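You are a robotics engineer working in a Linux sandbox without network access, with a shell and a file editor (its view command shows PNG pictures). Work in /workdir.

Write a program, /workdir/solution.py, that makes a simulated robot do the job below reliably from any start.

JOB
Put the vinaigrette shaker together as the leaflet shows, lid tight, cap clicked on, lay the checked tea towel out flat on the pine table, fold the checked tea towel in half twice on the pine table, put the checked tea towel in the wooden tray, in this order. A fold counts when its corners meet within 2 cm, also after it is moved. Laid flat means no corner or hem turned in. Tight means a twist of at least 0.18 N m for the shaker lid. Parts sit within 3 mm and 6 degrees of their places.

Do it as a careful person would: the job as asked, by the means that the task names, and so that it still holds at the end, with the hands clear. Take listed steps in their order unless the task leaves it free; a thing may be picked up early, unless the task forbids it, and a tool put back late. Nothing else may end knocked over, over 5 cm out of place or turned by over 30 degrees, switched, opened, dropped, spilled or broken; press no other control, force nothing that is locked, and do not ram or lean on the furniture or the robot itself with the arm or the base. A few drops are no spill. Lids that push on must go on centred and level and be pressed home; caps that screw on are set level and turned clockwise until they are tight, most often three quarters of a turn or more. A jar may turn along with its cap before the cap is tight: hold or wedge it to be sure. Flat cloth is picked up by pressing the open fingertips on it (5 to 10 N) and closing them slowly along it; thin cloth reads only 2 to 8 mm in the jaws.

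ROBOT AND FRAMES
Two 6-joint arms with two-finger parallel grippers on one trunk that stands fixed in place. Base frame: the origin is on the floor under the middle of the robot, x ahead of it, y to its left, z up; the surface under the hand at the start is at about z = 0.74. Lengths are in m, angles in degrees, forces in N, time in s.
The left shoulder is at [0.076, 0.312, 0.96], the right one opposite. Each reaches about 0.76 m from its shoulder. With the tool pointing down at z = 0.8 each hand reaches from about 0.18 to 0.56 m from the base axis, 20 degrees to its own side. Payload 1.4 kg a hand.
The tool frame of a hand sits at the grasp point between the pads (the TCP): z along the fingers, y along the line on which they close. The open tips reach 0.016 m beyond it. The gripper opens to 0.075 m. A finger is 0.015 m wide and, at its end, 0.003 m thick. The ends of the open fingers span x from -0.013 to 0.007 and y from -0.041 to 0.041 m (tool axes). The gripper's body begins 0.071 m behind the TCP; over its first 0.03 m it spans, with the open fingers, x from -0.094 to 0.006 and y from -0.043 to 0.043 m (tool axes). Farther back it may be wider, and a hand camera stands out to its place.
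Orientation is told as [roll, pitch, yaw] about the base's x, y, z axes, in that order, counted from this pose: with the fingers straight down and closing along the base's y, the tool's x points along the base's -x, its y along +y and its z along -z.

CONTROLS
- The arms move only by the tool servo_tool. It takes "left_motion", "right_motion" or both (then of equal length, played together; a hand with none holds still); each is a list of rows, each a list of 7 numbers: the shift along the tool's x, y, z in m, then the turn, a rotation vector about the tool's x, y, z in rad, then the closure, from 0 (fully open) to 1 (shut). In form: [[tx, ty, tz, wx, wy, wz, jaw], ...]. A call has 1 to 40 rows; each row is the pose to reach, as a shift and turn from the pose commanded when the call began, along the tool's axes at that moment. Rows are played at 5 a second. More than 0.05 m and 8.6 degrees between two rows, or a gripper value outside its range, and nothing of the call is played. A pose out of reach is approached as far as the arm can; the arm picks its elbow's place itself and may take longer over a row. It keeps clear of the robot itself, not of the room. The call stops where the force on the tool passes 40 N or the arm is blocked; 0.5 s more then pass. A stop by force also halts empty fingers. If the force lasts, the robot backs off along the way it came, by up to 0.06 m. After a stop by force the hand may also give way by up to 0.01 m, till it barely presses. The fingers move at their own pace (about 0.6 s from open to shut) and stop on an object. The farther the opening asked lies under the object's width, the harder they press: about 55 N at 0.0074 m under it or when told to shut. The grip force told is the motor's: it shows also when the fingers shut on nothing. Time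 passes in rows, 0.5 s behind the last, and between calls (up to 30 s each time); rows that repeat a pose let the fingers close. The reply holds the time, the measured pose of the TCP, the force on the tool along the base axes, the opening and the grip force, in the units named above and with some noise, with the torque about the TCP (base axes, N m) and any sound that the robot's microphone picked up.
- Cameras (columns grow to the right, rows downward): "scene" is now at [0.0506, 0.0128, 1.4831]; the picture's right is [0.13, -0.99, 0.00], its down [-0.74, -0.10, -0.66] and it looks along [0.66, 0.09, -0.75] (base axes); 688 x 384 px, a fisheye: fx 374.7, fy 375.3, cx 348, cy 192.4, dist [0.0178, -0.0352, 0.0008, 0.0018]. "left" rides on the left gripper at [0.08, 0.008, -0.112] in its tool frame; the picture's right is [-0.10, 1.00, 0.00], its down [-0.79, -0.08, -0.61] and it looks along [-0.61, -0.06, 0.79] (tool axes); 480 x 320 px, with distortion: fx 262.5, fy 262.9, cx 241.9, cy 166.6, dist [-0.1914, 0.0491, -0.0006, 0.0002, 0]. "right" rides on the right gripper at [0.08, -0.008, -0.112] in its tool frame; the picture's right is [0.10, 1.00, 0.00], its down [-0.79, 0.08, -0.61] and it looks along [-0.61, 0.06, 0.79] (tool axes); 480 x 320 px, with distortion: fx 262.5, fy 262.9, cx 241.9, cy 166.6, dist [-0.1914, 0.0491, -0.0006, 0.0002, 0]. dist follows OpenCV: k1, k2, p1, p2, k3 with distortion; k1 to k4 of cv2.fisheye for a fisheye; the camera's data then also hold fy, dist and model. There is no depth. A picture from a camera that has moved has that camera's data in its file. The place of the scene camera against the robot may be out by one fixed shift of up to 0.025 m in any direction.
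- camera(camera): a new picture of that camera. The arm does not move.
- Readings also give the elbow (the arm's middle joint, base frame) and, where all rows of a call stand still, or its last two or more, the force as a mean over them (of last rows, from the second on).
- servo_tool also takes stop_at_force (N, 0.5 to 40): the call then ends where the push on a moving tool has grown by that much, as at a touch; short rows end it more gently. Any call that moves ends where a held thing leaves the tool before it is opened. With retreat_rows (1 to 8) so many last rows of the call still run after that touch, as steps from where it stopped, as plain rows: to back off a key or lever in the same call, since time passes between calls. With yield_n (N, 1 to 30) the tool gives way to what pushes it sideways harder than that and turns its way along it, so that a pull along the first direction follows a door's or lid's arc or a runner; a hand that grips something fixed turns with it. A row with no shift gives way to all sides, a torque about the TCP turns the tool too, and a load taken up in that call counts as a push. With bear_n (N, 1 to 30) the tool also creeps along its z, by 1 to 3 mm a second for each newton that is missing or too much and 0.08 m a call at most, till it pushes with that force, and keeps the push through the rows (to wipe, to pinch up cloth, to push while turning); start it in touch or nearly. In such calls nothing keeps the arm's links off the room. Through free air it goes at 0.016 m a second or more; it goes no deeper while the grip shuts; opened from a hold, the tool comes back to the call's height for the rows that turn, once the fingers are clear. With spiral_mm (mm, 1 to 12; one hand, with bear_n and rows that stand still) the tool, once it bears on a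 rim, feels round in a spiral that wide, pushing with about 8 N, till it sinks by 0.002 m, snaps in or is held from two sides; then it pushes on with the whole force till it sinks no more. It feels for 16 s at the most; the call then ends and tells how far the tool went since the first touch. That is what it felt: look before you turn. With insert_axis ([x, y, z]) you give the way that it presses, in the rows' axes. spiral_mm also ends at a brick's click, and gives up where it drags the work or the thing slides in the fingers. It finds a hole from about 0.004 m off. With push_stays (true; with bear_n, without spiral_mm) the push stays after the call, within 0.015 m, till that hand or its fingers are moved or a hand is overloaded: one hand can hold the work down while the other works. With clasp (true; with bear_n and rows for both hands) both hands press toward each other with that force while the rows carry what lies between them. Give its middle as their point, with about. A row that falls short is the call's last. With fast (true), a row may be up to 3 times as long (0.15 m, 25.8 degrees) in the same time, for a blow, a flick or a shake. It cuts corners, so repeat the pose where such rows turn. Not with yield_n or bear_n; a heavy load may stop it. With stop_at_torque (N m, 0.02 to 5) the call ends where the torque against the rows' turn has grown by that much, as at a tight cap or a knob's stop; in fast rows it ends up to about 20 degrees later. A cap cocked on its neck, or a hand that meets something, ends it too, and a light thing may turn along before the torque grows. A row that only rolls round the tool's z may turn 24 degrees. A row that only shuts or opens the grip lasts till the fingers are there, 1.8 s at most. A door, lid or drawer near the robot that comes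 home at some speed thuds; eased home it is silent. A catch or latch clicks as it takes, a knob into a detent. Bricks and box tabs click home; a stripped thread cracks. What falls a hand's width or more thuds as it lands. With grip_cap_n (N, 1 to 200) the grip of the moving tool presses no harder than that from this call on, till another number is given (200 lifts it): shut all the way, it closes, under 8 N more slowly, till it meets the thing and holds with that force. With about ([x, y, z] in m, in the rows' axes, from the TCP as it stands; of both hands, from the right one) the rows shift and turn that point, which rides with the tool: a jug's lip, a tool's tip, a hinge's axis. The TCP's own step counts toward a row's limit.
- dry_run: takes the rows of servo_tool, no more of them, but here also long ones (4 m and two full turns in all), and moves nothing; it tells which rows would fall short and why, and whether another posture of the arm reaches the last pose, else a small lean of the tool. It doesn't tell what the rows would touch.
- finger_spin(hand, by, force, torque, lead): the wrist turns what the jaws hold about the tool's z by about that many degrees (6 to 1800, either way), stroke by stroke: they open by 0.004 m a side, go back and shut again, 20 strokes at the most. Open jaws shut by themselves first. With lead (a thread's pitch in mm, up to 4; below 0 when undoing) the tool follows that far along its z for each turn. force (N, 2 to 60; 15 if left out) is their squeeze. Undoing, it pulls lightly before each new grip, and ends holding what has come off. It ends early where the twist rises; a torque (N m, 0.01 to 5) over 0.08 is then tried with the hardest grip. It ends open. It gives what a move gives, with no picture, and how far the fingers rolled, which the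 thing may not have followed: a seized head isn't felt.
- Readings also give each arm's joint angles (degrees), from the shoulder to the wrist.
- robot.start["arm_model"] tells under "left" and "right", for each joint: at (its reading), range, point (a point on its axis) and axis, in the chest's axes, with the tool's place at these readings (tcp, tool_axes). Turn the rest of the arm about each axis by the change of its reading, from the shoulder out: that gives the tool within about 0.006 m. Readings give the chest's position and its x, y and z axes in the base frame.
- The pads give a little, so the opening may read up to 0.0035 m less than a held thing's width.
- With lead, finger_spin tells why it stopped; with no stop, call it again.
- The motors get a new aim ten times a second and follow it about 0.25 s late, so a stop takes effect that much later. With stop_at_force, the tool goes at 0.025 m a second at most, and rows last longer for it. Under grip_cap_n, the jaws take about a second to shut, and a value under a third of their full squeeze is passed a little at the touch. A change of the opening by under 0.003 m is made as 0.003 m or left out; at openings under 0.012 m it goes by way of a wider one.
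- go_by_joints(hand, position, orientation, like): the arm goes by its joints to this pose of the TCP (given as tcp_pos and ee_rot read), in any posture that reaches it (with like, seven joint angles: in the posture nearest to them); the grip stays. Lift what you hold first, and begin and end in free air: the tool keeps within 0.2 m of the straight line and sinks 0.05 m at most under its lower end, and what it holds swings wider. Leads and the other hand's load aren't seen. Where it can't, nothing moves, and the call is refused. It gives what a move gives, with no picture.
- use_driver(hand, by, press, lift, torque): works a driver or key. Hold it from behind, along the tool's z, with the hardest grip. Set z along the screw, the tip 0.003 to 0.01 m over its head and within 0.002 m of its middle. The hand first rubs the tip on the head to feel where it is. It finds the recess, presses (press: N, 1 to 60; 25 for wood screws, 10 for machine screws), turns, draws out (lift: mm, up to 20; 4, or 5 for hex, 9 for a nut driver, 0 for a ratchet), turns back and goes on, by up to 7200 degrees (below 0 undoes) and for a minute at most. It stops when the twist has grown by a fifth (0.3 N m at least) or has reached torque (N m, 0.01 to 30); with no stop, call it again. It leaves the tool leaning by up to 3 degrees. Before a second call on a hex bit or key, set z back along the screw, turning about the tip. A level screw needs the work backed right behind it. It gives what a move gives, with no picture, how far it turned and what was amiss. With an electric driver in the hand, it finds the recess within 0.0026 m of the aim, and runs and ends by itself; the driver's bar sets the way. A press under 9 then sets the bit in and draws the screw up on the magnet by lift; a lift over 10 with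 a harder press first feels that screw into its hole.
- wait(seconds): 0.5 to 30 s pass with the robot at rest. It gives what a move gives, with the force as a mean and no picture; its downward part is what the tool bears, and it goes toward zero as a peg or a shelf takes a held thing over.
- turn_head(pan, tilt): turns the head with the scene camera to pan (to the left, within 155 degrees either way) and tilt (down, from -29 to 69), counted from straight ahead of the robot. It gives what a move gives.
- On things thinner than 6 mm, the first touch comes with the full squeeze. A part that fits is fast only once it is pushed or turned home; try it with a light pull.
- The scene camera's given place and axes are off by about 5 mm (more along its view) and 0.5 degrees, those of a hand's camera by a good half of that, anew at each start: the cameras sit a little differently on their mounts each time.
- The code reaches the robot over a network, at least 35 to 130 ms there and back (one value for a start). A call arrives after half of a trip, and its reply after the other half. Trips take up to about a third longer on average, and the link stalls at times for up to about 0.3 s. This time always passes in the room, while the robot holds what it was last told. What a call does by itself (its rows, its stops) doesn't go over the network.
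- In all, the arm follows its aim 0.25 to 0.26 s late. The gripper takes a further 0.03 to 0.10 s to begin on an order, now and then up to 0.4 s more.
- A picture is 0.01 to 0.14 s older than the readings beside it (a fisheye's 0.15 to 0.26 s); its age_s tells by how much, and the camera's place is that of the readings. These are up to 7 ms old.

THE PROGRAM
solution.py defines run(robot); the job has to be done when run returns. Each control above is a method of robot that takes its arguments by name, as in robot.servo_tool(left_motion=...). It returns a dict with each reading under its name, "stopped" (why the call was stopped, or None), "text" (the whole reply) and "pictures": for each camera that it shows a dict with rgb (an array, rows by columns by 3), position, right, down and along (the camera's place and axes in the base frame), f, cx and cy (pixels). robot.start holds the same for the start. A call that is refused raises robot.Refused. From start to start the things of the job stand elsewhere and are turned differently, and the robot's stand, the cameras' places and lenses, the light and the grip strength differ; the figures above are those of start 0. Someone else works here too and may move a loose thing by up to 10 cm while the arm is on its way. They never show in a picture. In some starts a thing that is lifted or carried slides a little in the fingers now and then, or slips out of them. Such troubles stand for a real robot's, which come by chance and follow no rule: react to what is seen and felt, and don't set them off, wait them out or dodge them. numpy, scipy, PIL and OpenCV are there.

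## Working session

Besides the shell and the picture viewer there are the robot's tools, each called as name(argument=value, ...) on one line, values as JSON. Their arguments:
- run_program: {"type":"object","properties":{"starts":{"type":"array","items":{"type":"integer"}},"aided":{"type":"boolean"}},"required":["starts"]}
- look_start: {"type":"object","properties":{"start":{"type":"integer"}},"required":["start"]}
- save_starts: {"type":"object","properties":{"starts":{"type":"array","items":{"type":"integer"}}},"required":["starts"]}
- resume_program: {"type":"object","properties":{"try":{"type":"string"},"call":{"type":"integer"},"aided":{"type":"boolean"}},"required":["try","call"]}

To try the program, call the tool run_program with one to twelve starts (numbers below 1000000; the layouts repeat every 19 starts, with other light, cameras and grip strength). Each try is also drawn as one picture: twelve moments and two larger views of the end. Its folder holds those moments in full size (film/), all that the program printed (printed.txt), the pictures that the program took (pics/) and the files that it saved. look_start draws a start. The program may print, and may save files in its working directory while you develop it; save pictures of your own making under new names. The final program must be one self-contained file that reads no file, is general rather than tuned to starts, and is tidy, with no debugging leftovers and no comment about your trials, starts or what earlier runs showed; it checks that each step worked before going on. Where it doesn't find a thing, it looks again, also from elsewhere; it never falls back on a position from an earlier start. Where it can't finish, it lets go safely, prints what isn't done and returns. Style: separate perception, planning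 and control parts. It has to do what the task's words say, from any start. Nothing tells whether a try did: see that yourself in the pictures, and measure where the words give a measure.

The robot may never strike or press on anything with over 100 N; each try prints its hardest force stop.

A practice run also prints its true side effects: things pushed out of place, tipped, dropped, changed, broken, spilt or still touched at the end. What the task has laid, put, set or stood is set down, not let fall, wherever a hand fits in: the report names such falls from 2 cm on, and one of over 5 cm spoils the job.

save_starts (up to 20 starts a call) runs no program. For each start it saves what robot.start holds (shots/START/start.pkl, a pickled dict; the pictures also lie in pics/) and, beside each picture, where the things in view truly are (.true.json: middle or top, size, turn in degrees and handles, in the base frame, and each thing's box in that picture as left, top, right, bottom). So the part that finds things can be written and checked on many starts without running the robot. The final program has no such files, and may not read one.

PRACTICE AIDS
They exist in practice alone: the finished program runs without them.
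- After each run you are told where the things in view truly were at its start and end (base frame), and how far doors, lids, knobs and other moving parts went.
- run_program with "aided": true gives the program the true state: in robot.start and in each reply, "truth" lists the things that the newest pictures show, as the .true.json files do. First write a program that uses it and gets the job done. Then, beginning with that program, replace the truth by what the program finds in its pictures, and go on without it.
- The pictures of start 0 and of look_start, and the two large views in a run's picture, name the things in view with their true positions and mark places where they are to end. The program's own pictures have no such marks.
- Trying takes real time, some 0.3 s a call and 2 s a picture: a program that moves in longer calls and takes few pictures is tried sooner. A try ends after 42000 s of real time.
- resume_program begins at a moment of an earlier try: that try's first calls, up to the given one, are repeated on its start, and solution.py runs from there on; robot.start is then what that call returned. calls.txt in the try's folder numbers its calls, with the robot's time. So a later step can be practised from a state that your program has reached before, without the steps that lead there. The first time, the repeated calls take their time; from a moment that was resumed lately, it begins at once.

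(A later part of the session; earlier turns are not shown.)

```bash
cd /workdir/dev; ./t.sh 097_start62; ./zz.sh 097_start62 -14 5 0.7; cat src/60_towel.py src/32_cloth_planning.py
```

```text
[417] sheet [371, 251] -8.6 [414, -16, 740]
[417] c1-c0 [4, 9, 0] c2-c3 [4, -10, 3] c3-c0 [349, -41, 1] max 357 357 open 0.49 top 0.763
[419] seen [-1, 0, 0]
[424] pressed [([-4, -1, 7], (8.2))]
[426] level right [(-0.39, 26), (0.4, 27), (0.9, -11)] 12.6
[426] at [-5, 0, 6]
[429] edge [[227, -120, 5], [230, -111, 4], [546, -170, 7], [545, -159, 5]] [([1, -2, 4], {})]
[429] 0.0022 moved [[11, -14, 0], [10, -14, -1], [-23, -13, -2], [-20, -12, -1]]
[429] carry 0.45 [(18, 18, -9, 0)]
[432] seen [-1, -10, 0]
[437] pressed [([-3, 2, 0], (6.8))]
[442] level left [(0.26, -31), (-0.25, -21), (-0.76, -13), (-1.28, -15), (-1.98, -20), (-2.6, -8)] 8.7
[442] at [-3, 2, -1]
[445] edge [[225, -116, 5], [229, -107, 5], [547, -170, 7], [545, -159, 5]] [([-1, -1, -2], {})]
[445] 0.0088 moved [[0, 3, 0], [0, 3, 0], [0, 0, 0], [0, 0, 0]]
[445] checkpoint held2
[445] carry 0.071 [(21, 21, -9, 0), (21, 21, -9, 0)]
[446] carry 0.083 [(19, 17, -9, 0), (19, 17, -9, 0)]
[450] hang [[217, -140, 92], [215, -129, 83], [305, -114, 48], [282, -129, 88]] [([4, 6, 3], {}), ([3, -9, 0], {})]
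[450] [[286, 77, 223], [254, -109, 220]]
[450] carry 0.08 [(20, 20, -9, 0), (19, 19, -9, 0)]
[453] landed [[269, -133, 3], [273, -125, 2], [325, -109, 1], [370, -135, 9]] [([3, 6, -2], {}), ([-10, -7, -3], {3: [-63, 1, -10]})]
[453] c1-c0 [4, 8, -1] c2-c3 [-45, 26, -8] c3-c0 [101, -2, 6] max 101 101 open 0.3 top 0.776
[457] opened [[268, -133, 3], [272, -125, 3], [325, -109, 1], [368, -137, 9]] [([3, -1, 1], {}), ([-3, -4, -2], {3: [-62, 3, -9]})]
[461] fold2 c1-c0 [4, 8, 0] c2-c3 [-43, 28, -8] c3-c0 [100, -4, 6] max 100 100 open 0.3 top 0.774
[461] checkpoint fold2


PINCH_GAP = 0.05


def fingertips(arm):
    return arm.pose.to_base(TIPS)


class ClothHandler:
    """Pinches, moves and lets go of cloth."""

    def __init__(self, rig, layout, parts):
        self.rig, self.layout = rig, layout
        self.room = Room(layout, parts, heap=False)
        self.holding, self.sag = set(), {arm: 0.0 for arm in rig.arms}

    def survey(self):
        return Cloth(self.rig.look(), self.layout)

    def glance(self, arm, point):
        return Cloth(self.rig.look(arm), self.layout, patch(point))

    def plan(self, arm, point, yaws, gap=PINCH_GAP):
        pose = plan_pinch(self.rig.arms, arm, point, yaws, self.room, gap)
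        if pose is None:
            raise Trouble(f"the {arm.name} hand cannot get at the towel")
        return pose

    def hover(self, arm, pose):
        """Brings the open hand over a pose, to where its camera has a good view of the place."""
        self.rig.travel(arm, overhead(arm, pose, pose.p[2] + 0.065), hold=3, gap=WIDEST, grip_cap_n=200)

    def press_on(self, arm, pose, gap, force, within=0.0025):
        """Sets the open fingertips down at a pose. Returns that pose at the height where they came to rest."""
        rig, push = self.rig, 0.0
        rig.straight({arm: pose.raised(0.02)}, pace=0.015, gap=gap)
        rig.settle({arm: pose.raised(0.02)}, within=within, tries=4)
        rig.straight({arm: pose.raised(0.004)}, pace=0.006, free=False)
        for _ in range(6):
            if arm.force[2] > force:
                break
            push += np.clip(force + 1.5 - arm.force[2], 0, 4)
            rig.follow({arm: [pose.raised(0.004)]}, least=2, push={arm: -UP * push})
        trace("pressed", (arm.pose.p - pose.p) * 1000, arm.force[2], push)  #DBG
        self.sag[arm] = arm.pose.p[2] - pose.p[2]
        return pose.raised(self.sag[arm])

    def level(self, arm, pose, gap):
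        """Tips the pressing hand till both fingers bear. Returns the pose, tipped likewise."""
        axis, gain, levers = unit(np.cross(pose.R[:, 1], UP)), 4.5, [0]
        for _ in range(4):
            levers.append((arm.torque - np.cross(pose.R @ TIPS, arm.force)) @ axis / max(arm.force[2], 3))
            if abs(levers[-1]) < 0.25 * gap:
                break
            gain /= 2 if levers[-1] * levers[-2] < 0 else 1
            turn = rotation(axis * np.clip(gain * levers[-1] * arm.force[2], -1.2, 1.2))
            self.rig.nudge({arm: arm.target.turned(turn, arm.target.to_base(TIPS))})
        trace("level", arm.name, mm(levers[1:]), round(math.degrees(arm.pose.R[2, 1]), 2))  #DBG
        return pose.turned(rotation(axis * math.degrees(arm.pose.R[2, 1] - pose.R[2, 1])), pose.to_base(TIPS))

    def work_jaws(self, shifts, gap, rows=8):
        """Opens or shuts the fingers on cloth while the hands shift by {arm: vector}.

        Cloth that gives in the jaws ends a call as if it had been dropped, so the call is taken up again.
        """
        goals, push = {arm: [arm.target.shifted(shift)] for arm, shift in shifts.items()}, {arm: arm.load for arm in shifts}
        for _ in range(4):
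            with contextlib.suppress(Dropped):
                return self.rig.follow(goals, gap=gap, push=push, least=rows, hold=3, free=False)
            for arm in shifts:
                arm.gap, rows = arm.opening, 4

    def close_on(self, arm, pose, shift):
        """Shuts the pressing fingers along the cloth and lifts them clear."""
        self.work_jaws({arm: shift}, 0)
        self.rig.straight({arm: pose.shifted(at_height(fingertips(arm) - pose.to_base(TIPS), 0.006))}, pace=0.01)
        trace("pinched", arm.name, arm.opening, round(yaw_of(arm.pose)), round(angle_between(arm.pose.R[:, 2], -UP)), towel_held(arm))  #DBG
        self.holding.add(arm)
        self.check_grips()

    def plough(self, arm, pose, way, gap):
        """Pins the cloth with one fingertip and pushes its hem up against that, along `way`, with the other."""
        pose = pose.turned(rotation(np.cross(way, UP) * 1.5), pose.to_base(TIPS)).raised(0.001)
        self.close_on(arm, self.level(arm, self.press_on(arm, pose, gap, 8, 0.0015), gap), way * gap / 2)

    def take_corner(self, arm, corner, normal, bites):
        """Takes a square corner by the first of the bites that the hand can make. Returns that bite."""
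        for bite in bites:
            way = bite.way(corner, normal)
            yaws = [(0, bearing(way) + 90), (0, bearing(way) - 90)]
            pose = plan_pinch(self.rig.arms, arm, bite.pin(corner, normal) - way * bite.gap / 2, yaws, self.room, bite.gap)
            if pose:
                break
        else:
            raise Trouble(f"the {arm.name} hand cannot get at the towel's corner")
        self.hover(arm, pose)
        seen, sides = self.glance(arm, corner.tip).corner_at(corner, 0.025)
        trace("corner", arm.name, sides, mm(seen.tip - corner.tip), near_truth(seen.tip), bite.slant)  #DBG
        if not sides:
            raise Trouble("a corner of the towel is not where it was")
        self.plough(arm, pose.shifted(seen.tip - corner.tip), way, bite.gap)
        return bite

    def check_grips(self):
        for arm in list(self.holding):
            if arm.opening < 0.0004:
                self.holding.remove(arm)
                raise Dropped(f"the {arm.name} hand has no hold on the towel")

    def carry(self, ways, pace=0.02, **options):
        """Takes the fingertips together along {arm: [Station]}."""
        routes = plan_carry(self.rig.arms, ways)
        trace("carry", round(min(arm_gap(self.rig.arms, dict(zip(routes, ps))) for ps in zip(*routes.values())), 3), [(max(round(angle_between(p.R[:, 2], -UP)) for p in r), round(angle_between(r[-1].R[:, 2], -UP)), round(yaw_of(r[-1])), round(1000 * norm(r[-1].to_base(TIPS) - ways[a][-1].point))) for a, r in routes.items()])  #DBG
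        self.rig.follow(routes, pace=pace, **options)
        self.check_grips()

    def release(self, *arms, gap=0.045):
        self.holding -= set(arms)
        self.work_jaws({arm: np.zeros(3) for arm in arms}, gap, rows=5)
        spy("opened", *arms)  #DBG
        self.rig.straight({arm: overhead(arm, arm.target, arm.target.p[2] + 0.05) for arm in arms}, pace=0.012, hold=0)

    def withdraw(self, *arms):
        arms = arms or self.rig.arms
        self.rig.straight({arm: overhead(arm, arm.target.shifted(vec(0, 0.05 * arm.side, 0))) for arm in arms}, hold=0)
        park(self.rig, *arms)

    def low(self, point):
        """The place just over whatever lies about a point."""
        heights = ndimage.maximum_filter(self.layout.heights * ~self.layout.leaflet, 19)
        return at_height(point, TABLE + 0.012 + self.layout.at(point[None], heights)[0])


class Folder(ClothHandler):
    """Folds the towel that lies flat."""

    def land(self, ends, way, bites, stances, beyond, aside, floor):
        """Lays the hem that is held onto the corners {arm: Corner} of the layer below, coming along `way`.

        The hands keep their stances, {arm: (yaw, lean)}. They stop `beyond` and `aside` of where their bites
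        would put them, with the fingertips `floor` over the table. Returns the corners as they were seen.
        """
        arms, normal = self.rig.arms, bearing(-way)
        span = norm(np.subtract(*(arm.target.to_base(TIPS)[:2] for arm in arms)))

        def descend(heights, **options):
            pins = np.array([bites[arm].pin(ends[arm], normal) for arm in arms])
            pins = pins.mean(0) + np.outer((0.5, -0.5), unit(pins[0] - pins[1]) * span) + way * beyond + aside
            self.carry({arm: [Station(pin - way * (draping(height) - draping(floor)) + UP * (height + self.sag[arm]),
                                      *stances[arm]) for height in heights] for arm, pin in zip(arms, pins)}, **options)

        descend((0.11, 0.085), hold=3)
        for arm in arms:
            seen, sides = self.glance(arm, ends[arm].tip).corner_at(ends[arm], 0.03)
            trace("under", arm.name, sides, mm(seen.tip - ends[arm].tip), near_truth(seen.tip, 0.04))  #DBG
            ends[arm] = seen
        descend((0.06, 0.04, floor + 0.008), pace=0.01)
        self.rig.settle({arm: arm.target for arm in arms}, within=0.002, tries=2)
        self.rig.straight({arm: arm.target.shifted(way * 0.003 - UP * 0.008) for arm in arms}, pace=0.005)
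        spy("landed", *arms)  #DBG
        self.release(*arms)
        self.withdraw()

    def fold_first(self, sheet, near=0.24, right=(SKEW, SIDEWAYS), left=(SQUARE,), beyond=0.0, floor=0.018, share=0.009):
        """Lifts the towel by its left hem, lays half of it out to the right and the other half back over that."""
        rig, width, length = self.rig, *sheet.size
        bites = {rig.right: self.take_corner(rig.right, sheet.corner(-1, 1), sheet.yaw - 90, right)}
        starts = {rig.right: station_of(rig.right)}
        self.carry({rig.right: [replace(starts[rig.right], lean=starts[rig.right].lean + vec(20, 0, 0))]}, hold=0)
        bites[rig.left] = self.take_corner(rig.left, sheet.corner(1, 1), sheet.yaw - 90, left)
        starts[rig.left] = station_of(rig.left)
        span = norm((starts[rig.left].point - starts[rig.right].point)[:2]) - 0.002
        stances = {arm: (start.yaw - sheet.yaw, start.lean * 0.6) for arm, start in starts.items()}
        hem = min(0.1, self.layout.board.corners()[:, 1].min() - 0.035)
        rows = {rig.right: near + bites[rig.right].side, rig.left: near + bites[rig.right].side + span}
        drop = 0.97 * length - np.mean([bite.depth for bite in bites.values()])

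        def in_row(stations, **options):
            self.carry({arm: [Station(vec(rows[arm], y, TABLE + height + np.mean([b.depth for b in bites.values()]) - bites[arm].depth), *stances[arm]) for y, height in stations]
                        for arm in rig.arms}, **options)

        y = starts[rig.left].point[1]
        self.carry({arm: [replace(start, point=start.point + vec(0, -0.01, 0.06))] for arm, start in starts.items()}, hold=0)
        way = [(hem - ahead, height) for ahead, height in laying(drop) if height > drop - length / 2]
        in_row([(y - 0.07, 0.2), (y - 0.11, 0.36), (hem + 0.02, drop + 0.03), (hem + 0.05, drop + 0.03)], hold=6)
        spy("hang")  #DBG
        in_row(way[1:], hold=2)
        spy("lower")  #DBG
        ends = {arm: Corner(vec(near + (width - 0.012) * (arm.side > 0), hem, TABLE), heading(-90 - 45 * arm.side))
                for arm in rig.arms}
        cloth = self.survey()
        ends = {arm: cloth.corner_at(end, 0.06)[0] for arm, end in ends.items()}
        trace("ends", [near_truth(end.tip) for end in ends.values()])  #DBG
        in_row([(hem - 0.19, 0.185), (hem - 0.15, 0.155)], hold=0)
        self.land(ends, heading(90), bites, stances, beyond, heading(0) * share, floor)

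    def fold_second(self, sheet, beyond=0.012, floor=0.014, back=15, far=0.48):
        """Turns the near half over onto the far one, which is first drawn into easy reach."""
        rig, way = self.rig, heading(sheet.yaw)
        bites = {arm: self.take_corner(arm, sheet.corner(-1, arm.side), sheet.yaw, [SQUARE]) for arm in rig.arms}
        starts = {arm: station_of(arm) for arm in rig.arms}
        ends = {arm: sheet.corner(1, arm.side) for arm in rig.arms}
        slide = max(np.mean([end.tip[0] for end in ends.values()]) - far, 0)
        travel, half = sheet.size[0] - 2 * SQUARE.depth - 0.015, sheet.size[0] / 2 - SQUARE.depth - 0.01
        rise = [(0.006, 0.04), (0.02, 0.085), (half - slide, half), (half - slide + 0.03, half - 0.005)]
        self.carry({arm: [replace(start, point=start.point + way * ahead + UP * (height - 0.006)) for ahead, height in rise]
                    for arm, start in starts.items()}, hold=2)
        spy("top")  #DBG
        cloth = self.survey()
        ends = {arm: cloth.corner_at(replace(end, tip=end.tip - way * slide), 0.05)[0] for arm, end in ends.items()}
        trace("ends", [near_truth(end.tip) for end in ends.values()])  #DBG
        stances = {arm: (start.yaw, start.lean - way * back) for arm, start in starts.items()}
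        self.land(ends, way, bites, stances, beyond, np.zeros(3), floor)


TIPS = vec(-0.001, 0, 0.016)
USUAL_TOWEL = (0.34, 0.48)


def plan_spread(layout, size=USUAL_TOWEL):
    """Where the towel is to lie, with a long hem toward the robot: off the tray, and off the board if it can be."""
    options, paper = [], cKDTree(WORKTOP.points(0)[layout.leaflet][:, :2])
    tray, board = (slab.outline(0.02)[0] for slab in (layout.tray, layout.board))
    for y, yaw in itertools.product(np.arange(-0.25, 0.1, 0.005), range(-8, 9, 2)):
        near = 0.217 + size[1] / 2 * abs(heading(yaw)[1])
        spread = Slab(vec(near + size[0] / 2, y), yaw, size)
        wants = (3 * (0.03 - spread.distance(tray).min()), 0.025 - spread.distance(board).min(),
                 2 * (0.08 - paper.query(spread.outline(0.03)[0])[0].min()))
        options.append((np.square(np.maximum(wants, 0)).sum() + (yaw / 300) ** 2 + (y / 30) ** 2, spread))
    return best(options)


def room_beyond(layout, spread):
    """How far from the middle of its place, away from the robot, the towel may hang without touching the leaflet."""
    paper = (WORKTOP.points(0)[layout.leaflet][:, :2] - spread.centre) @ spread.axes.T
    ahead = paper[abs(paper[:, 1]) < spread.size[1] / 2 + 0.02, 0]
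    return min(ahead.min(initial=1.0) - 0.015, 0.615 - spread.centre[0])


def tips_at(point, axes):
    """The tool's pose in which the fingertips stand on a point."""
    return Pose(point - axes @ TIPS + UP * 0.007 * abs(axes[2, 0]), axes)


def yaw_of(pose):
    """The yaw that a tool would have if it were swung to point down."""
    return bearing(-(rotation_between(pose.R[:, 2], -UP) @ pose.R[:, 0]))


@dataclass
class Station:
    """Where a hand that carries cloth is to have its fingertips, and its yaw.

    `lean` is the level vector, in degrees, along which it would like to point its fingers.
    """
    point: np.ndarray
    yaw: float
    lean: np.ndarray

    def toward(self, other, share):
        return Station(*(a + (b - a) * share for a, b in zip(vars(self).values(), vars(other).values())))

    @property
    def fingers(self):
        return rotation(np.cross(self.lean, UP)) @ -UP


UPRIGHT = np.zeros(3)


def station_of(arm):
    """The station of an arm's target. The yaw is counted on from the arm's outward bearing."""
    pose, out = arm.target, arm.outward(arm.target.p)
    lean = unit(at_height(pose.R[:, 2], 0)) * angle_between(pose.R[:, 2], -UP)
    return Station(pose.to_base(TIPS), out + wrap(yaw_of(pose) - out), lean)


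def subdivided(ways):
    """The ways, {arm: [Station]}, from where the arms are and in short steps that they take together."""
    ways = {arm: [station_of(arm)] + way for arm, way in ways.items()}
    counts = np.max([[math.ceil(max(norm(b.point - a.point) / 0.04, abs(b.yaw - a.yaw) / 15, 0.5))
                      for a, b in zip(way, way[1:])] for way in ways.values()], axis=0)
    return {arm: [a.toward(b, k / count) for a, b, count in zip(way, way[1:], counts) for k in range(1, count + 1)]
            for arm, way in ways.items()}


def strain(arms, postures, stations):
    """How much {arm: joint angles} miss {arm: Station} and crowd the robot itself, as residuals."""
    residuals, postures = [], {arm: postures.get(arm, arm.goal) for arm in arms}
    for arm, station in stations.items():
        pose = arm.chain.true_pose(postures[arm], arm.errors)
        body = pose.to_base(BODY_CORNERS)
        residuals += [(pose.to_base(TIPS) - station.point) / 0.0002, wrap(yaw_of(pose) - station.yaw) / 2,
                      (pose.R[:, 2] - station.fingers) / 0.4,
                      np.maximum(10 - np.minimum(postures[arm] - Chain.LOW, Chain.HIGH - postures[arm]), 0) / 1.5,
                      np.maximum(0.012 - body_gaps(arm.chain.balls(postures[arm])), 0) / 0.002,
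                      np.maximum(0.012 - np.minimum(platform_gaps(body), body[:, 2] - TABLE - TRAY_HEIGHT), 0) / 0.002]
    return vec(*residuals, np.maximum(0.036 - arm_gaps(postures), 0) / 0.004)


def plan_carry(arms, ways):
    """The poses along {arm: [Station]}. The hands lean as far as reach and the room between them call for."""
    tracks, routes, count = subdivided(ways), {arm: [] for arm in ways}, len(ways)
    low, high = np.tile(Chain.LOW + 2, count), np.tile(Chain.HIGH - 2, count)
    joints = np.clip(vec(*(arm.goal for arm in tracks)), low + 0.1, high - 0.1)
    for stations in zip(*tracks.values()):
        stations, last = dict(zip(tracks, stations)), joints
        joints = least_squares(lambda q: vec(strain(arms, dict(zip(tracks, q.reshape(-1, 6))), stations), (q - last) / 40),
                               last, bounds=(low, high), x_scale=10, ftol=1e-3, max_nfev=25).x
        for (arm, station), q in zip(stations.items(), joints.reshape(-1, 6)):
            routes[arm].append(arm.chain.true_pose(q, arm.errors))
            if norm(routes[arm][-1].to_base(TIPS) - station.point) > 0.03:
                raise Trouble(f"the {arm.name} arm does not reach {np.round(station.point, 2)}")
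    return routes


def plan_pinch(arms, arm, point, yaws, room, gap):
    """A pose with both fingertips level on a point, at one of the yaws, a list of (cost, yaw); or None."""
    options, point = [], at_height(point, TABLE + BOARD_HEIGHT * (room.layout.board.distance(point) < gap / 3))
    for (cost, yaw), pitch in itertools.product(yaws, (0, 8, -8, 16, -16, 24, -24, 32, -32, 40, -40)):
        pose = tips_at(point, tool_axes(yaw, pitch))
        cost += abs(pitch) / 16 + awkwardness(arm, pose, room, gap)
        if cost < math.inf:
            spare = min(arm_gap(arms, {arm: each}) for each in (pose, pose.raised(0.04)))
            options.append((cost + 8 * max(1 - spare / 0.04, 0) if spare > 0.005 else math.inf, pose))
    return best(options)


def astride(corner, facing=None):
    """The yaws at which the fingers stand on either side of a corner; by choice with the camera
    over the cloth if `facing` is true, and on the other side if it is false."""
    inward = bearing(corner.inward)
    return [(abs(turn) / 12 + 6 * (facing is not None and facing != (side == 180)), inward + side + turn)
            for side in (0, 180) for turn in (0, 15, -15, 30, -30, 45, -45)]


@dataclass
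class Bite:
    """How a corner is taken. One fingertip pins it, `depth` in from the hem that is to be carried and `side` in
    from the other; the second, `gap` away, pushes the cloth up against it, `slant` degrees off square to that hem."""
    depth: float
    side: float
    slant: float
    gap: float

    def pin(self, corner, normal):
        """The pinned place, given the bearing that leads from the carried hem into the cloth."""
        return corner.tip + self.depth * heading(normal) + self.side * heading(normal + 90 * handedness(corner, normal))

    def way(self, corner, normal):
        return heading(normal + self.slant * handedness(corner, normal))


def handedness(corner, normal):
    return np.sign(wrap(bearing(corner.inward) - normal))


SQUARE, SKEW, SIDEWAYS = Bite(0.044, 0.022, 0, 0.056), Bite(0.039, 0.039, 45, 0.062), Bite(0.022, 0.044, 90, 0.056)


def draping(height, tension=0.045):
    """How far short of its end a hand is that holds cloth at this height without dragging what lies already."""
    hanging = math.sqrt(height * height + 2 * height * tension)
    return hanging - tension * math.asinh(hanging / tension)


def laying(length, tension=0.012):
    """The (distance, height) stations of a hand that lays hanging cloth of this length out from its free hem."""
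    heights = [height for height in np.arange(length - 0.03, 0.02, -0.045)]
    return [(-0.02, length + 0.025)] + [(length - draping(height, tension), height) for height in heights]
```

View /workdir/view/a.png

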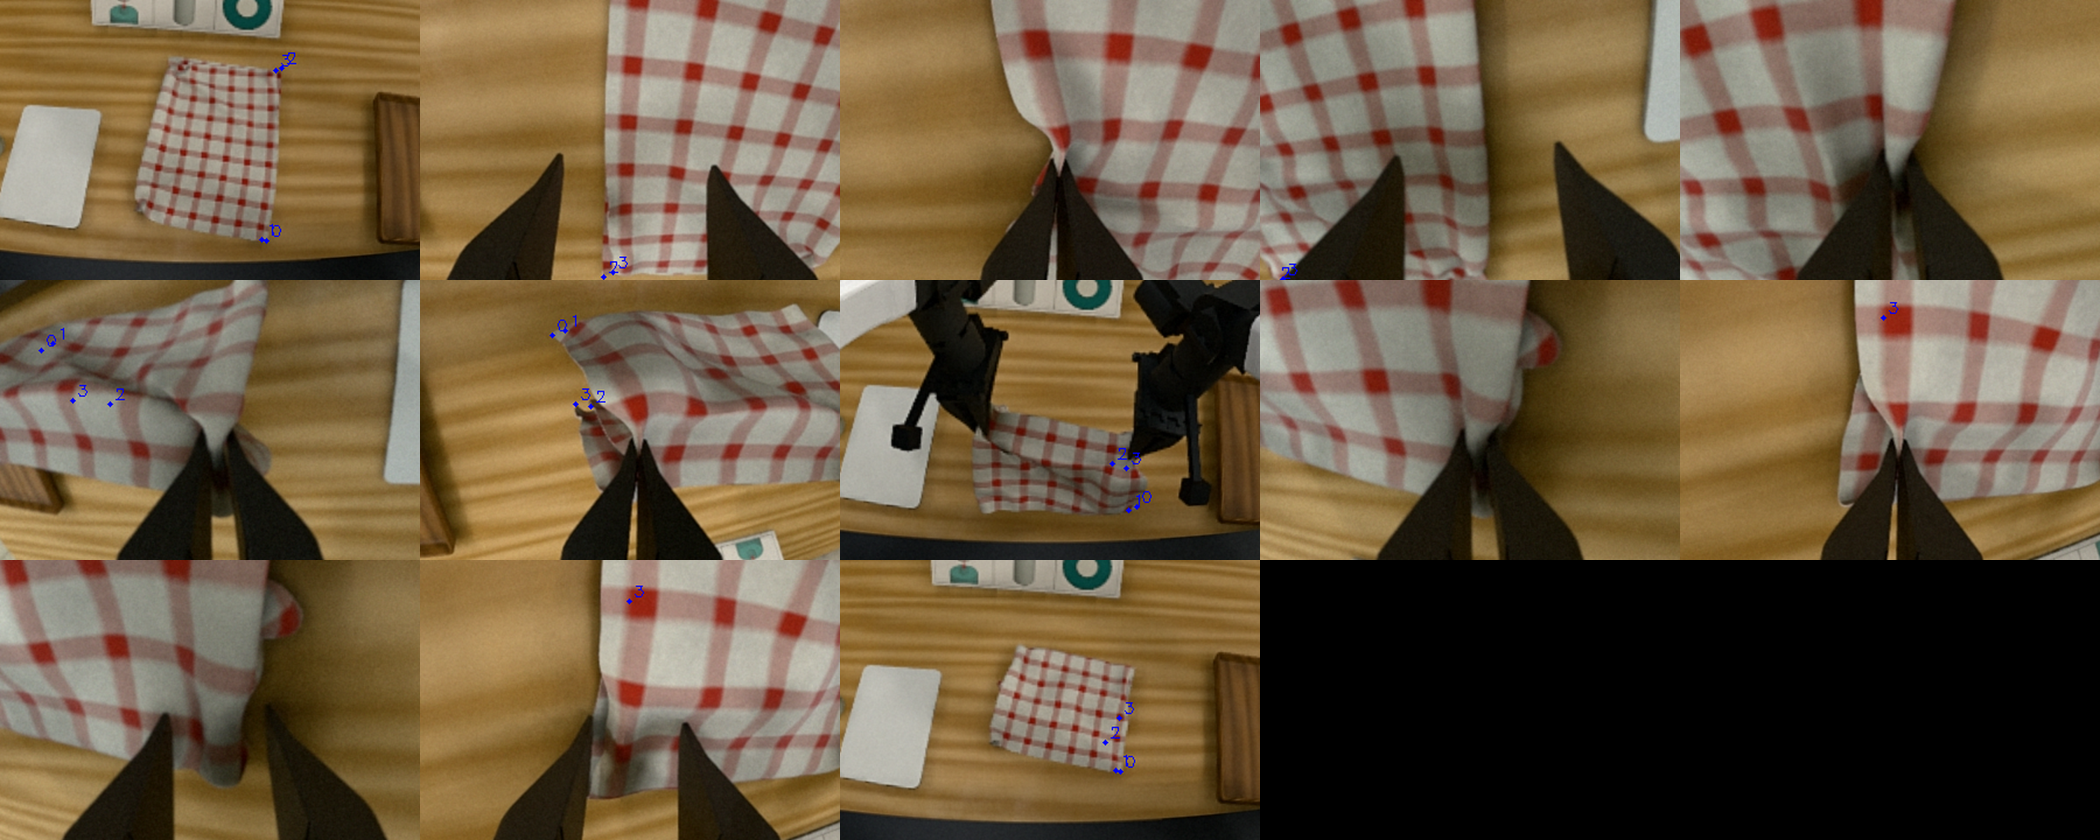

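```bash
cd /workdir/dev; for r in 052 053 054 055 056 057 058 059 060 061 062; do d=$(ls ../runs | grep "^${r}_" | head -1); echo "== $d"; ./t.sh $d 170 | grep -v "carry\|checkpoint" | tail -16; done 2>&1 | cut -c1-170 | head -150; cat dbg.py
```

```text
== 052_start62
[422] pressed [-0.299 -0.722  8.226] 8.65 1.9
[423]    > stopped in row 3 (right hand): the held thing left the tool; the commanded pose is now the measured one
[425] astride near open 0.0356 0.0024 f 8.65 sag 0.008226 [[6, 6, 46], [5, -1, 3], [-1, 0, 0], [-9, -5, -2]]
[429] ile "solution.py", line 1850, in travel
    self.follow({arm: [overhead(arm, pose, height), pose]}, **options)
    ~~~~~~~~~~~^^^^^^^^^^^^^^^^^^^^^^^^^^^^^^^^^^^^^^^^^^^^^^^^^^^^^^^
  File "solution.py", line 1780, in follow
    raise Trouble(f"a pose is out of the {arm.name} arm's reach")
<run_path>.Trouble: a pose is out of the right arm's reach

== 053_start62
[421] pressed [-0.689 -1.431  8.28 ] 8.11 0
[422]    > stopped in row 2 (right hand): the held thing left the tool; the commanded pose is now the measured one
[422] again 0.0462 [ 1.16 -1.21  8.27]
[425] astride near open 0.0022 0.0022 f 8.11 sag 0.00828 [[4, 4, 46], [12, 4, 32], [-1, 0, 0], [-15, -7, -2]]
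[434] pressed [ 0.179 -3.398  5.497] 9.53 5.93
[437] across sym open 0.008 0.0022 f 9.53 sag 0.005497 [[0, -15, -4], [-5, -8, -1], [-4, -16, 1], [-16, -25, 0]]
[449] pressed [-1.181  2.157 -0.203] 13.18 11.58
[452] top wide slow open 0.004 0.0038 f 13.18 sag -0.0002026 [[16, 26, 0], [14, 26, 1], [-12, 10, -1], [-13, 11, 0]]
[456] File "solution.py", line 1850, in travel
    self.follow({arm: [overhead(arm, pose, height), pose]}, **options)
    ~~~~~~~~~~~^^^^^^^^^^^^^^^^^^^^^^^^^^^^^^^^^^^^^^^^^^^^^^^^^^^^^^^
  File "solution.py", line 1780, in follow
    raise Trouble(f"a pose is out of the {arm.name} arm's reach")
<run_path>.Trouble: a pose is out of the left arm's reach

== 054_start62
[417] sheet [371, 251]
[419] shift [-2, 1, 0] 80 0
[424] pressed [-2.765 -0.777  7.884] 15.21 11.19
[427] tuck right f 15.21 open 0.0048 0.0046 [[17, -15], [16, -14], [-17, -9], [-31, -14]]
[430] shift None -100 0
[437] pressed [-2.975  0.697 -1.828] 13.32 12
[440] tuck left f 13.32 open 0.002 0.002 [[1, 6], [2, 4], [8, 12], [7, 10]]
[440] open 0.002 0.0044 span 0.2091
[443] hang c1-c0 [5, 5, 2] c2-c3 [8, 0, -26] c3-c0 [24, 18, 28] max 41 open 0.07 top 0.993 [58, 60, 60, 86]
[445] laid c1-c0 [5, 6, -2] c2-c3 [25, 5, 9] c3-c0 [-17, 11, 5] max 27 open 0.25 top 0.781
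[450] fold2 c1-c0 [5, 6, -2] c2-c3 [24, 5, 11] c3-c0 [-17, 11, 4] max 27 open 0.26 top 0.78
== 055_start62
[444] open 0.0022 0.0026 span 0.2005
[447] hang c1-c0 [-114, 153, -28] c2-c3 [-19, 211, -71] c3-c0 [30, -18, 43] max 235 open 0.15 top 0.988 [41, 13, 13, 84]
[449] laid c1-c0 [-80, 160, -4] c2-c3 [99, 215, 6] c3-c0 [-29, -11, -4] max 237 open 0.34 top 0.793
[454] fold2 c1-c0 [-81, 161, -3] c2-c3 [98, 215, 7] c3-c0 [-29, -11, -3] max 236 open 0.35 top 0.791
[459] sheet [233, 314]
[461] shift [-1, 1, 0] 85 0
[464] pressed [-0.49  -1.102  9.096] 8.3 2.46
[467] regrip right [22, -12, 7] 0.0024 0.0024 sag 0.009096 [[3, -4], [0, 0], [0, 0], [2, -4]]
[470] shift None -95 0
[474] pressed [-3.206 -0.326 -0.997] 7.88 8
[476] e); job.check_grips(); rig.look(a)
                                                                                                                           ~~~~~~~~~~~~~~~^^
  File "solution.py", line 2310, in check_grips
    raise Dropped(f"the {arm.name} hand has no hold on the towel")
<run_path>.Dropped: the left hand has no hold on the towel

== 056_start62
[417] sheet [371, 251]
[419] shift [-2, 1, 0] 80 0
[425] pressed [-1.56   0.642  7.9  ] 12.54 8
[428] level right [(0, 27, (12.5), 0.14), ((1.0), -19, (11.2), 1.48), ((0.5), 24, (7.3), 0.52), ((0.75), -3, (11.2), 1.3)]
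[431] tuck right f 11.16 open 0.0088 0.0086 [-2, 0, 0] [[20, -17], [19, -17], [-20, -8], [-27, -11]]
[434] shift [-8, -8, 0] -100 0
[443] pressed [-1.838  0.308 -1.384] 13.67 12
[449] level left [(0, -25, (13.7), -0.56), ((-1.0), 25, (12.7), -1.47), ((-0.5), -31, (7.9), -0.56), ((-0.75), 12, (12.5), -1.26), ((-0.62), -31, (7.9), -0.55), ((-0.69),
[452] tuck left f 12.6 open 0.0086 0.0086 [0, -1, 0] [[1, 7], [1, 7], [10, 13], [9, 11]]
[452] open 0.0086 0.0076 span 0.1958
[455] hang c1-c0 [-124, 249, -55] c2-c3 [10, 179, -73] c3-c0 [5, 18, 21] max 284 open 0.13 top 0.99 [65, 10, 13, 86]
[457] laid c1-c0 [-61, 246, 1] c2-c3 [97, 176, 7] c3-c0 [-14, 21, -3] max 253 open 0.33 top 0.781
[462] fold2 c1-c0 [-63, 246, 0] c2-c3 [94, 176, 7] c3-c0 [-13, 21, -3] max 254 open 0.34 top 0.781
== 057_start62
[426] pressed [-2.088 -0.254  7.788] 12.37 7.59
[428] level right [(28, 12), (20, 13), (0, 13)] 1.33
[437] trial 0.004 0.02 0.055 12 open [0.0076, 0.004] 0.004 gather [26, 24, -19, -27] lift [29, 28, -20, -21]
[448] pressed [-2.957  0.457  8.506] 12.14 5.95
[450] level right [(-12, 12), (-7, 12), (1, 15)] -0.19
[455] trial -0.03 0.02 0.05 10 open [0.0036] 0.0036 gather [35, 15, -14, -12] lift [22, 17, 3, 3]
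[467] pressed [-1.993  0.172  6.906] 12.01 8
[471] level right [(33, 12), (22, 13), (-9, 13), (-13, 13), (-1, 14)] 1.42
[484] trial 0.035 0.02 0.06 10 open [0.0068, 0.0076, 0.0032] 0.0032 gather [-5, -4, -15, -8] lift [2, 2, -8, 1]
[494] pressed [-3.581 -1.782  8.989] 13.17 5.87
[497] level right [(34, 13), (24, 13), (26, 12), (4, 12)] 2.47
[510] trial 0 0.02 0.07 10 open [0.0072, 0.006, 0.0058] 0.004 gather [27, 18, 15, 6] lift [-1, -1, 5, 5]
[521] pressed [-4.882 -1.935  8.152] 11.6 6.83
[521] level right [(2, 12)] 0.94
[526] trial -0.02 0.02 0.045 10 open [0.0052] 0.003 gather [4, 9, -14, -18] lift [-4, -3, -8, -19]
== 058_start62
[417] sheet [371, 251]
[419] shift [-3, 1, 0] 80 0
[425] pressed [-2.102  0.001  7.954] 12.72 7.79
[427] level right [(25, 13), (13, 14), (0, 13)] 1.11
[442] tuck right open [0.0088, 0.0084, 0.008, 0.008] 0.0074 [[21, -19], [20, -19], [-21, -8], [-29, -12]]
[445] shift None -100 0
[452] pressed [-2.481 -0.51  -1.514] 13.71 11.03
[457] level left [(-14, 14), (-9, 13), (22, 13), (9, 15), (-22, 16), (-6, 13)] -0.94
[464] tuck left open [0.0084, 0.0034] 0.0034 [[1, 17], [2, 14], [8, 10], [7, 8]]
[464] open 0.0034 0.0074 span 0.203
[467] hang c1-c0 [-6, 199, -53] c2-c3 [47, 138, -78] c3-c0 [27, 9, 24] max 208 open 0.1 top 0.985 [58, 5, 4, 82]
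[469] laid c1-c0 [-17, 199, 4] c2-c3 [96, 151, 4] c3-c0 [-11, 25, -2] max 200 open 0.28 top 0.783
[474] fold2 c1-c0 [-18, 199, 4] c2-c3 [98, 150, 5] c3-c0 [-11, 25, -3] max 200 open 0.31 top 0.783
== 059_start62
[436] shift None -100 0
[443] pressed [-2.494  0.033 -1.881] 13.25 12
[444] level left [(-22, 13), (5, 14)] -1.25
[459] tuck left open [0.0086, 0.0084, 0.0084, 0.0088] 0.0086 [[0, 19], [2, 16], [9, 13], [7, 11]]
[459] open 0.0086 0.0022 span 0.2127
[462] hang c1-c0 [5, 16, -6] c2-c3 [8, 3, -25] c3-c0 [32, 21, 19] max 47 open 0.07 top 0.993 [72, 66, 66, 91]
[464] laid c1-c0 [-2, 15, -4] c2-c3 [17, 3, 13] c3-c0 [1, 16, 13] max 37 open 0.24 top 0.775
[465]    > stopped in row 1 (left hand): the held thing left the tool; the commanded pose is now the measured one
[465] ~~~~~~~~^^^^^^^^^^^^^^^^^^^^^^^^^^^
  File "solution.py", line 1837, in grip
    self._servo(arms, motions, options)
    ~~~~~~~~~~~^^^^^^^^^^^^^^^^^^^^^^^^
  File "solution.py", line 1737, in _servo
    raise Dropped(stopped)
<run_path>.Dropped: stopped in row 1 (left hand): the held thing left the tool; the commanded pose is now the measured one

== 060_start62
[417] sheet [371, 251] c1-c0 [4, 9, 0] c2-c3 [4, -10, 3] c3-c0 [349, -41, 1] max 357 open 0.49 top 0.763
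[419] shift [-5, 4, 0]
[421] shift None
[429] pressed [-2.163 -1.19   7.345] 13.41 5.86
[432] level right [(22, 13), (12, 14), (10, 14), (-1, 14)] 1.82
[440] pressed [-2.811  2.098 -1.341] 12.76 10.2
[444] level left [(-23, 13), (19, 12), (9, 15), (-26, 15), (-5, 13)] -0.93
[449] both [0.0022, 0.0032] [0.002, 0.0032] [[3, 4, 0], [0, 0, 0]] [[19, -3], [9, -1], [-6, 6], [-16, 1]]
[449] open 0.0032 0.002 span 0.1995
[452] hang c1-c0 [-65, 151, -59] c2-c3 [-38, 155, -64] c3-c0 [46, 7, 9] max 194 open 0.12 top 0.98 [60, 1, 5, 69]
[454] laid c1-c0 [-12, 144, -1] c2-c3 [44, 163, 8] c3-c0 [12, 3, -1] max 175 open 0.27 top 0.782
[460] fold2 c1-c0 [-14, 145, 0] c2-c3 [45, 163, 9] c3-c0 [9, 4, 0] max 176 open 0.28 top 0.781
== 061_start62
[417] sheet [371, 251] c1-c0 [4, 9, 0] c2-c3 [4, -10, 3] c3-c0 [349, -41, 1] max 357 open 0.49 top 0.763
[419] shift [-3, 1, 0]
[421] shift None
[427] pressed [-4.077 -1.257  7.754] 20.97 15.11
[430] level right [(25, 21), (18, 21), (-7, 21), (-3, 21)] 1.47
[439] pressed [-2.91   3.852 -2.126] 18.28 16
[447] level left [(-25, 18), (12, 19), (10, 19), (-21, 20), (-16, 19), (26, 19), (21, 19), (-23, 20)] -1.24
[452] both [0.006, 0.0028] [0.0028, 0.0028] [[1, 0, 0], [1, -1, 0]] [[18, -1], [16, -3], [-22, -4], [-35, -8]]
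[452] open 0.0028 0.0028 span 0.2067
[455] hang c1-c0 [5, 6, 2] c2-c3 [-2, 5, -27] c3-c0 [39, 4, 27] max 48 open 0.06 top 0.985 [53, 55, 53, 80]
[457] laid c1-c0 [6, 5, 0] c2-c3 [23, 3, 11] c3-c0 [-16, -4, 4] max 26 open 0.23 top 0.78
[463] fold2 c1-c0 [6, 5, 0] c2-c3 [24, 4, 12] c3-c0 [-15, -4, 4] max 27 open 0.26 top 0.78
== 062_start62
[417] sheet [371, 251] c1-c0 [4, 9, 0] c2-c3 [4, -10, 3] c3-c0 [349, -41, 1] max 357 open 0.49 top 0.763
[419] corner left [0.263 0.131 0.74 ] (array([ 10.963, -11.152,   0.   ]), 121.36147526522461, 12.049927223666906) c1 err [ 54. 216.  -5.]
[426] pressed [-1.843  0.628  1.697] 10.5 9.52
[428] level left [-26, -21, -11] -1.99
[431] sweep left {} open 0.0036 0.0036 lean 2 yaw 0 held {}
[434] corner right [ 0.214 -0.109  0.74 ] None c1 err [ 14. -51.  -5.]

import pickle, time, zlib, base64, traceback
np.set_printoptions(precision=3, suppress=True, linewidth=200)
LOG = {'calls': [], 'views': [], 'lines': [], 'states': {}, 'data': []}
TRUTH = {}
CALL0 = [0]
def ncall(): return CALL0[0] + len(LOG['calls'])
def trace(*a, level=1):
    s = f'[{ncall()}] ' + ' '.join(f'{x:.4g}' if isinstance(x, (float, np.floating)) else str(x).replace('np.float64', '') for x in a)
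    LOG['lines'].append(s)
    if level == 0: print(s)
    if level == 2 and a[0] != 'settle': LOG['lines'].pop()
def trace_view(v): v.call = ncall(); v.truth = dict(TRUTH); LOG['views'].append(v)
def keep(name, *a): LOG['data'].append((ncall(), name, a))
KNOWN = {h + x for h in ('left', 'right') for x in ['_tcp_pos', '_ee_rot', '_force', '_torque', '_opening', '_grip_force', '_joint angles', '_elbow', '_mean force', " joints allow a turn about the tool's z of"]} | {'time', 'chest position', 'chest axes', 'head pan, tilt'}
class Spy:
    def __init__(s, robot):
        s.robot = robot; s.start = robot.start; s.Refused = robot.Refused; s.note(robot.start); s.t0 = time.time()
    def note(s, r):
        for t in r.get('truth') or []: TRUTH[t['name']] = t
    def __getattr__(s, name):
        def f(**a):
            r = getattr(s.robot, name)(**a); s.note(r)
            LOG['calls'].append((name, a, {k: v for k, v in r.items() if k != 'pictures'}))
            extra = [l for l in r['text'].split('\n') if l.split(':')[0] not in KNOWN and not l.startswith('stops so far')]
            if extra and name != 'camera': trace('   >', ' | '.join(extra)[:300])
            return r
        return f
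def plain(o):
    if isinstance(o, Kind): return ("@kind", o.name)
    if isinstance(o, (Pose, View, Slab, Arm, Chain)) or hasattr(o, '__dataclass_fields__') or type(o).__name__ in ('Scene', 'World', 'Layout'):
        return ('@', type(o).__name__, {k: plain(v) for k, v in o.__dict__.items()})
    if isinstance(o, dict): return {plain(k) if isinstance(k, Kind) else k: plain(v) for k, v in o.items()}
    if isinstance(o, list): return [plain(v) for v in o]
    if isinstance(o, tuple): return tuple(plain(v) for v in o)
    return o
def unplain(o):
    if isinstance(o, tuple) and len(o) == 2 and isinstance(o[0], str) and o[0] == "@kind": return KINDS[o[1]]
    if isinstance(o, tuple) and len(o) == 3 and isinstance(o[0], str) and o[0] == '@':
        x = object.__new__(globals()[o[1]]); x.__dict__.update({k: unplain(v) for k, v in o[2].items()}); return x
    if isinstance(o, dict): return {unplain(k): unplain(v) for k, v in o.items()}
    if isinstance(o, list): return [unplain(v) for v in o]
    if isinstance(o, tuple): return tuple(unplain(v) for v in o)
    return o
def checkpoint(name, rig, extra=None):
    LOG['states'][name] = (ncall(), pickle.dumps(plain((rig.arms, rig.scene_error, extra)))); trace('checkpoint', name)
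def restore(robot, blob):
    n, s = pickle.loads(zlib.decompress(base64.b64decode(blob))); CALL0[0] = n
    rig = object.__new__(Rig); rig.robot = robot; rig.sounds = []
    rig.arms, rig.scene_error, extra = unplain(pickle.loads(s)); rig.left, rig.right = rig.arms; RIG[0] = rig
    return rig, extra
def save_log(robot):
    open('trace.txt', 'w').write('\n'.join(LOG['lines']) + '\n')
    pickle.dump(plain(LOG), open('log.pkl', 'wb')); print('real', round(time.time() - robot.t0), 'calls', ncall())
def debug_run(robot, body):
    robot = Spy(robot)
    try: body(robot)
    except Exception: trace(traceback.format_exc()[-350:], level=0)
    finally: save_log(robot)
def load_log(name): return unplain(pickle.load(open(f'/workdir/runs/{name}/log.pkl', 'rb')))

TNAMES = {'shaker': 'shaker lid', 'bottle with the strainer': 'strainer insert', 'bottle': 'vinaigrette shaker', 'strainer': 'strainer insert', 'lid': 'shaker lid', 'cap': 'spout cap'}
def verdict(part):
    t = TRUTH.get(TNAMES[part.kind.name])
    return '' if not t else f"err {(((part.at(0.122) if part.kind is SHAKER else part.at(0.119) if part.kind is OPEN_SHAKER else part.middle) - t['centre']) * 1000).round(1)} t{part.tilt:.0f}/{t['tilt']}"
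def truths(*names):
    return ' '.join(f"{n}{TRUTH[TNAMES[n]]['centre']}t{TRUTH[TNAMES[n]]['tilt']}y{TRUTH[TNAMES[n]]['yaw']:.0f}" for n in names or list(TNAMES)[2:] if TNAMES[n] in TRUTH)
KINDS = {k.name: k for k in (BOTTLE, STRAINER, LID, CAP, SHAKER, OPEN_SHAKER)}
def towel_truth(corner=None):
    t = TRUTH.get('checked tea towel')
    if not t: return ''
    c = np.array(t['own_corners'])
    if corner is None: return f"open {t['lies_open']} top {t['top_z']} " + ' '.join(str(x) for x in c)
    k = norm((c - corner.tip)[:, :2]).argmin()
    return f'c{k} err {((corner.tip - c[k]) * 1000).round(0)}'
def towel_held(arm):
    RIG[0].look(arm); t = TRUTH.get('checked tea towel')
    if not t: return ''
    d = np.array(t['own_corners']) - arm.pose.to_base(TIPS); k = norm(d).argmin()
    return f'holds c{k} at {(d[k] * 1000).round(0)}'
RIG = [None]
def C(): return np.array(TRUTH['checked tea towel']['own_corners']) if 'checked tea towel' in TRUTH else np.zeros((4,3))
def mm(v): return (np.asarray(v)*1000).round(0).astype(int).tolist()
def near_truth(p,r=0.06): return {k:mm(d) for k,d in enumerate(C()-p) if norm(d)<r}
def gaps():
    c=C(); t=TRUTH.get('checked tea towel',{}); return 'c1-c0',mm(c[1]-c[0]),'c2-c3',mm(c[2]-c[3]),'c3-c0',mm(c[3]-c[0]),'max',round(1000*norm(c[:,None]-c).max()),round(1000*norm((c[:,None]-c)[...,:2]).max()),'open',t.get('lies_open'),'top',t.get('top_z')
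def spy(name,*arms):
    for a in arms or [None]: RIG[0].look(a)
    trace(name,mm(C()-(0,0,TABLE)),[(mm(a.pose.to_base(TIPS)-a.target.to_base(TIPS)),near_truth(a.pose.to_base(TIPS),0.08)) for a in arms if a])
```

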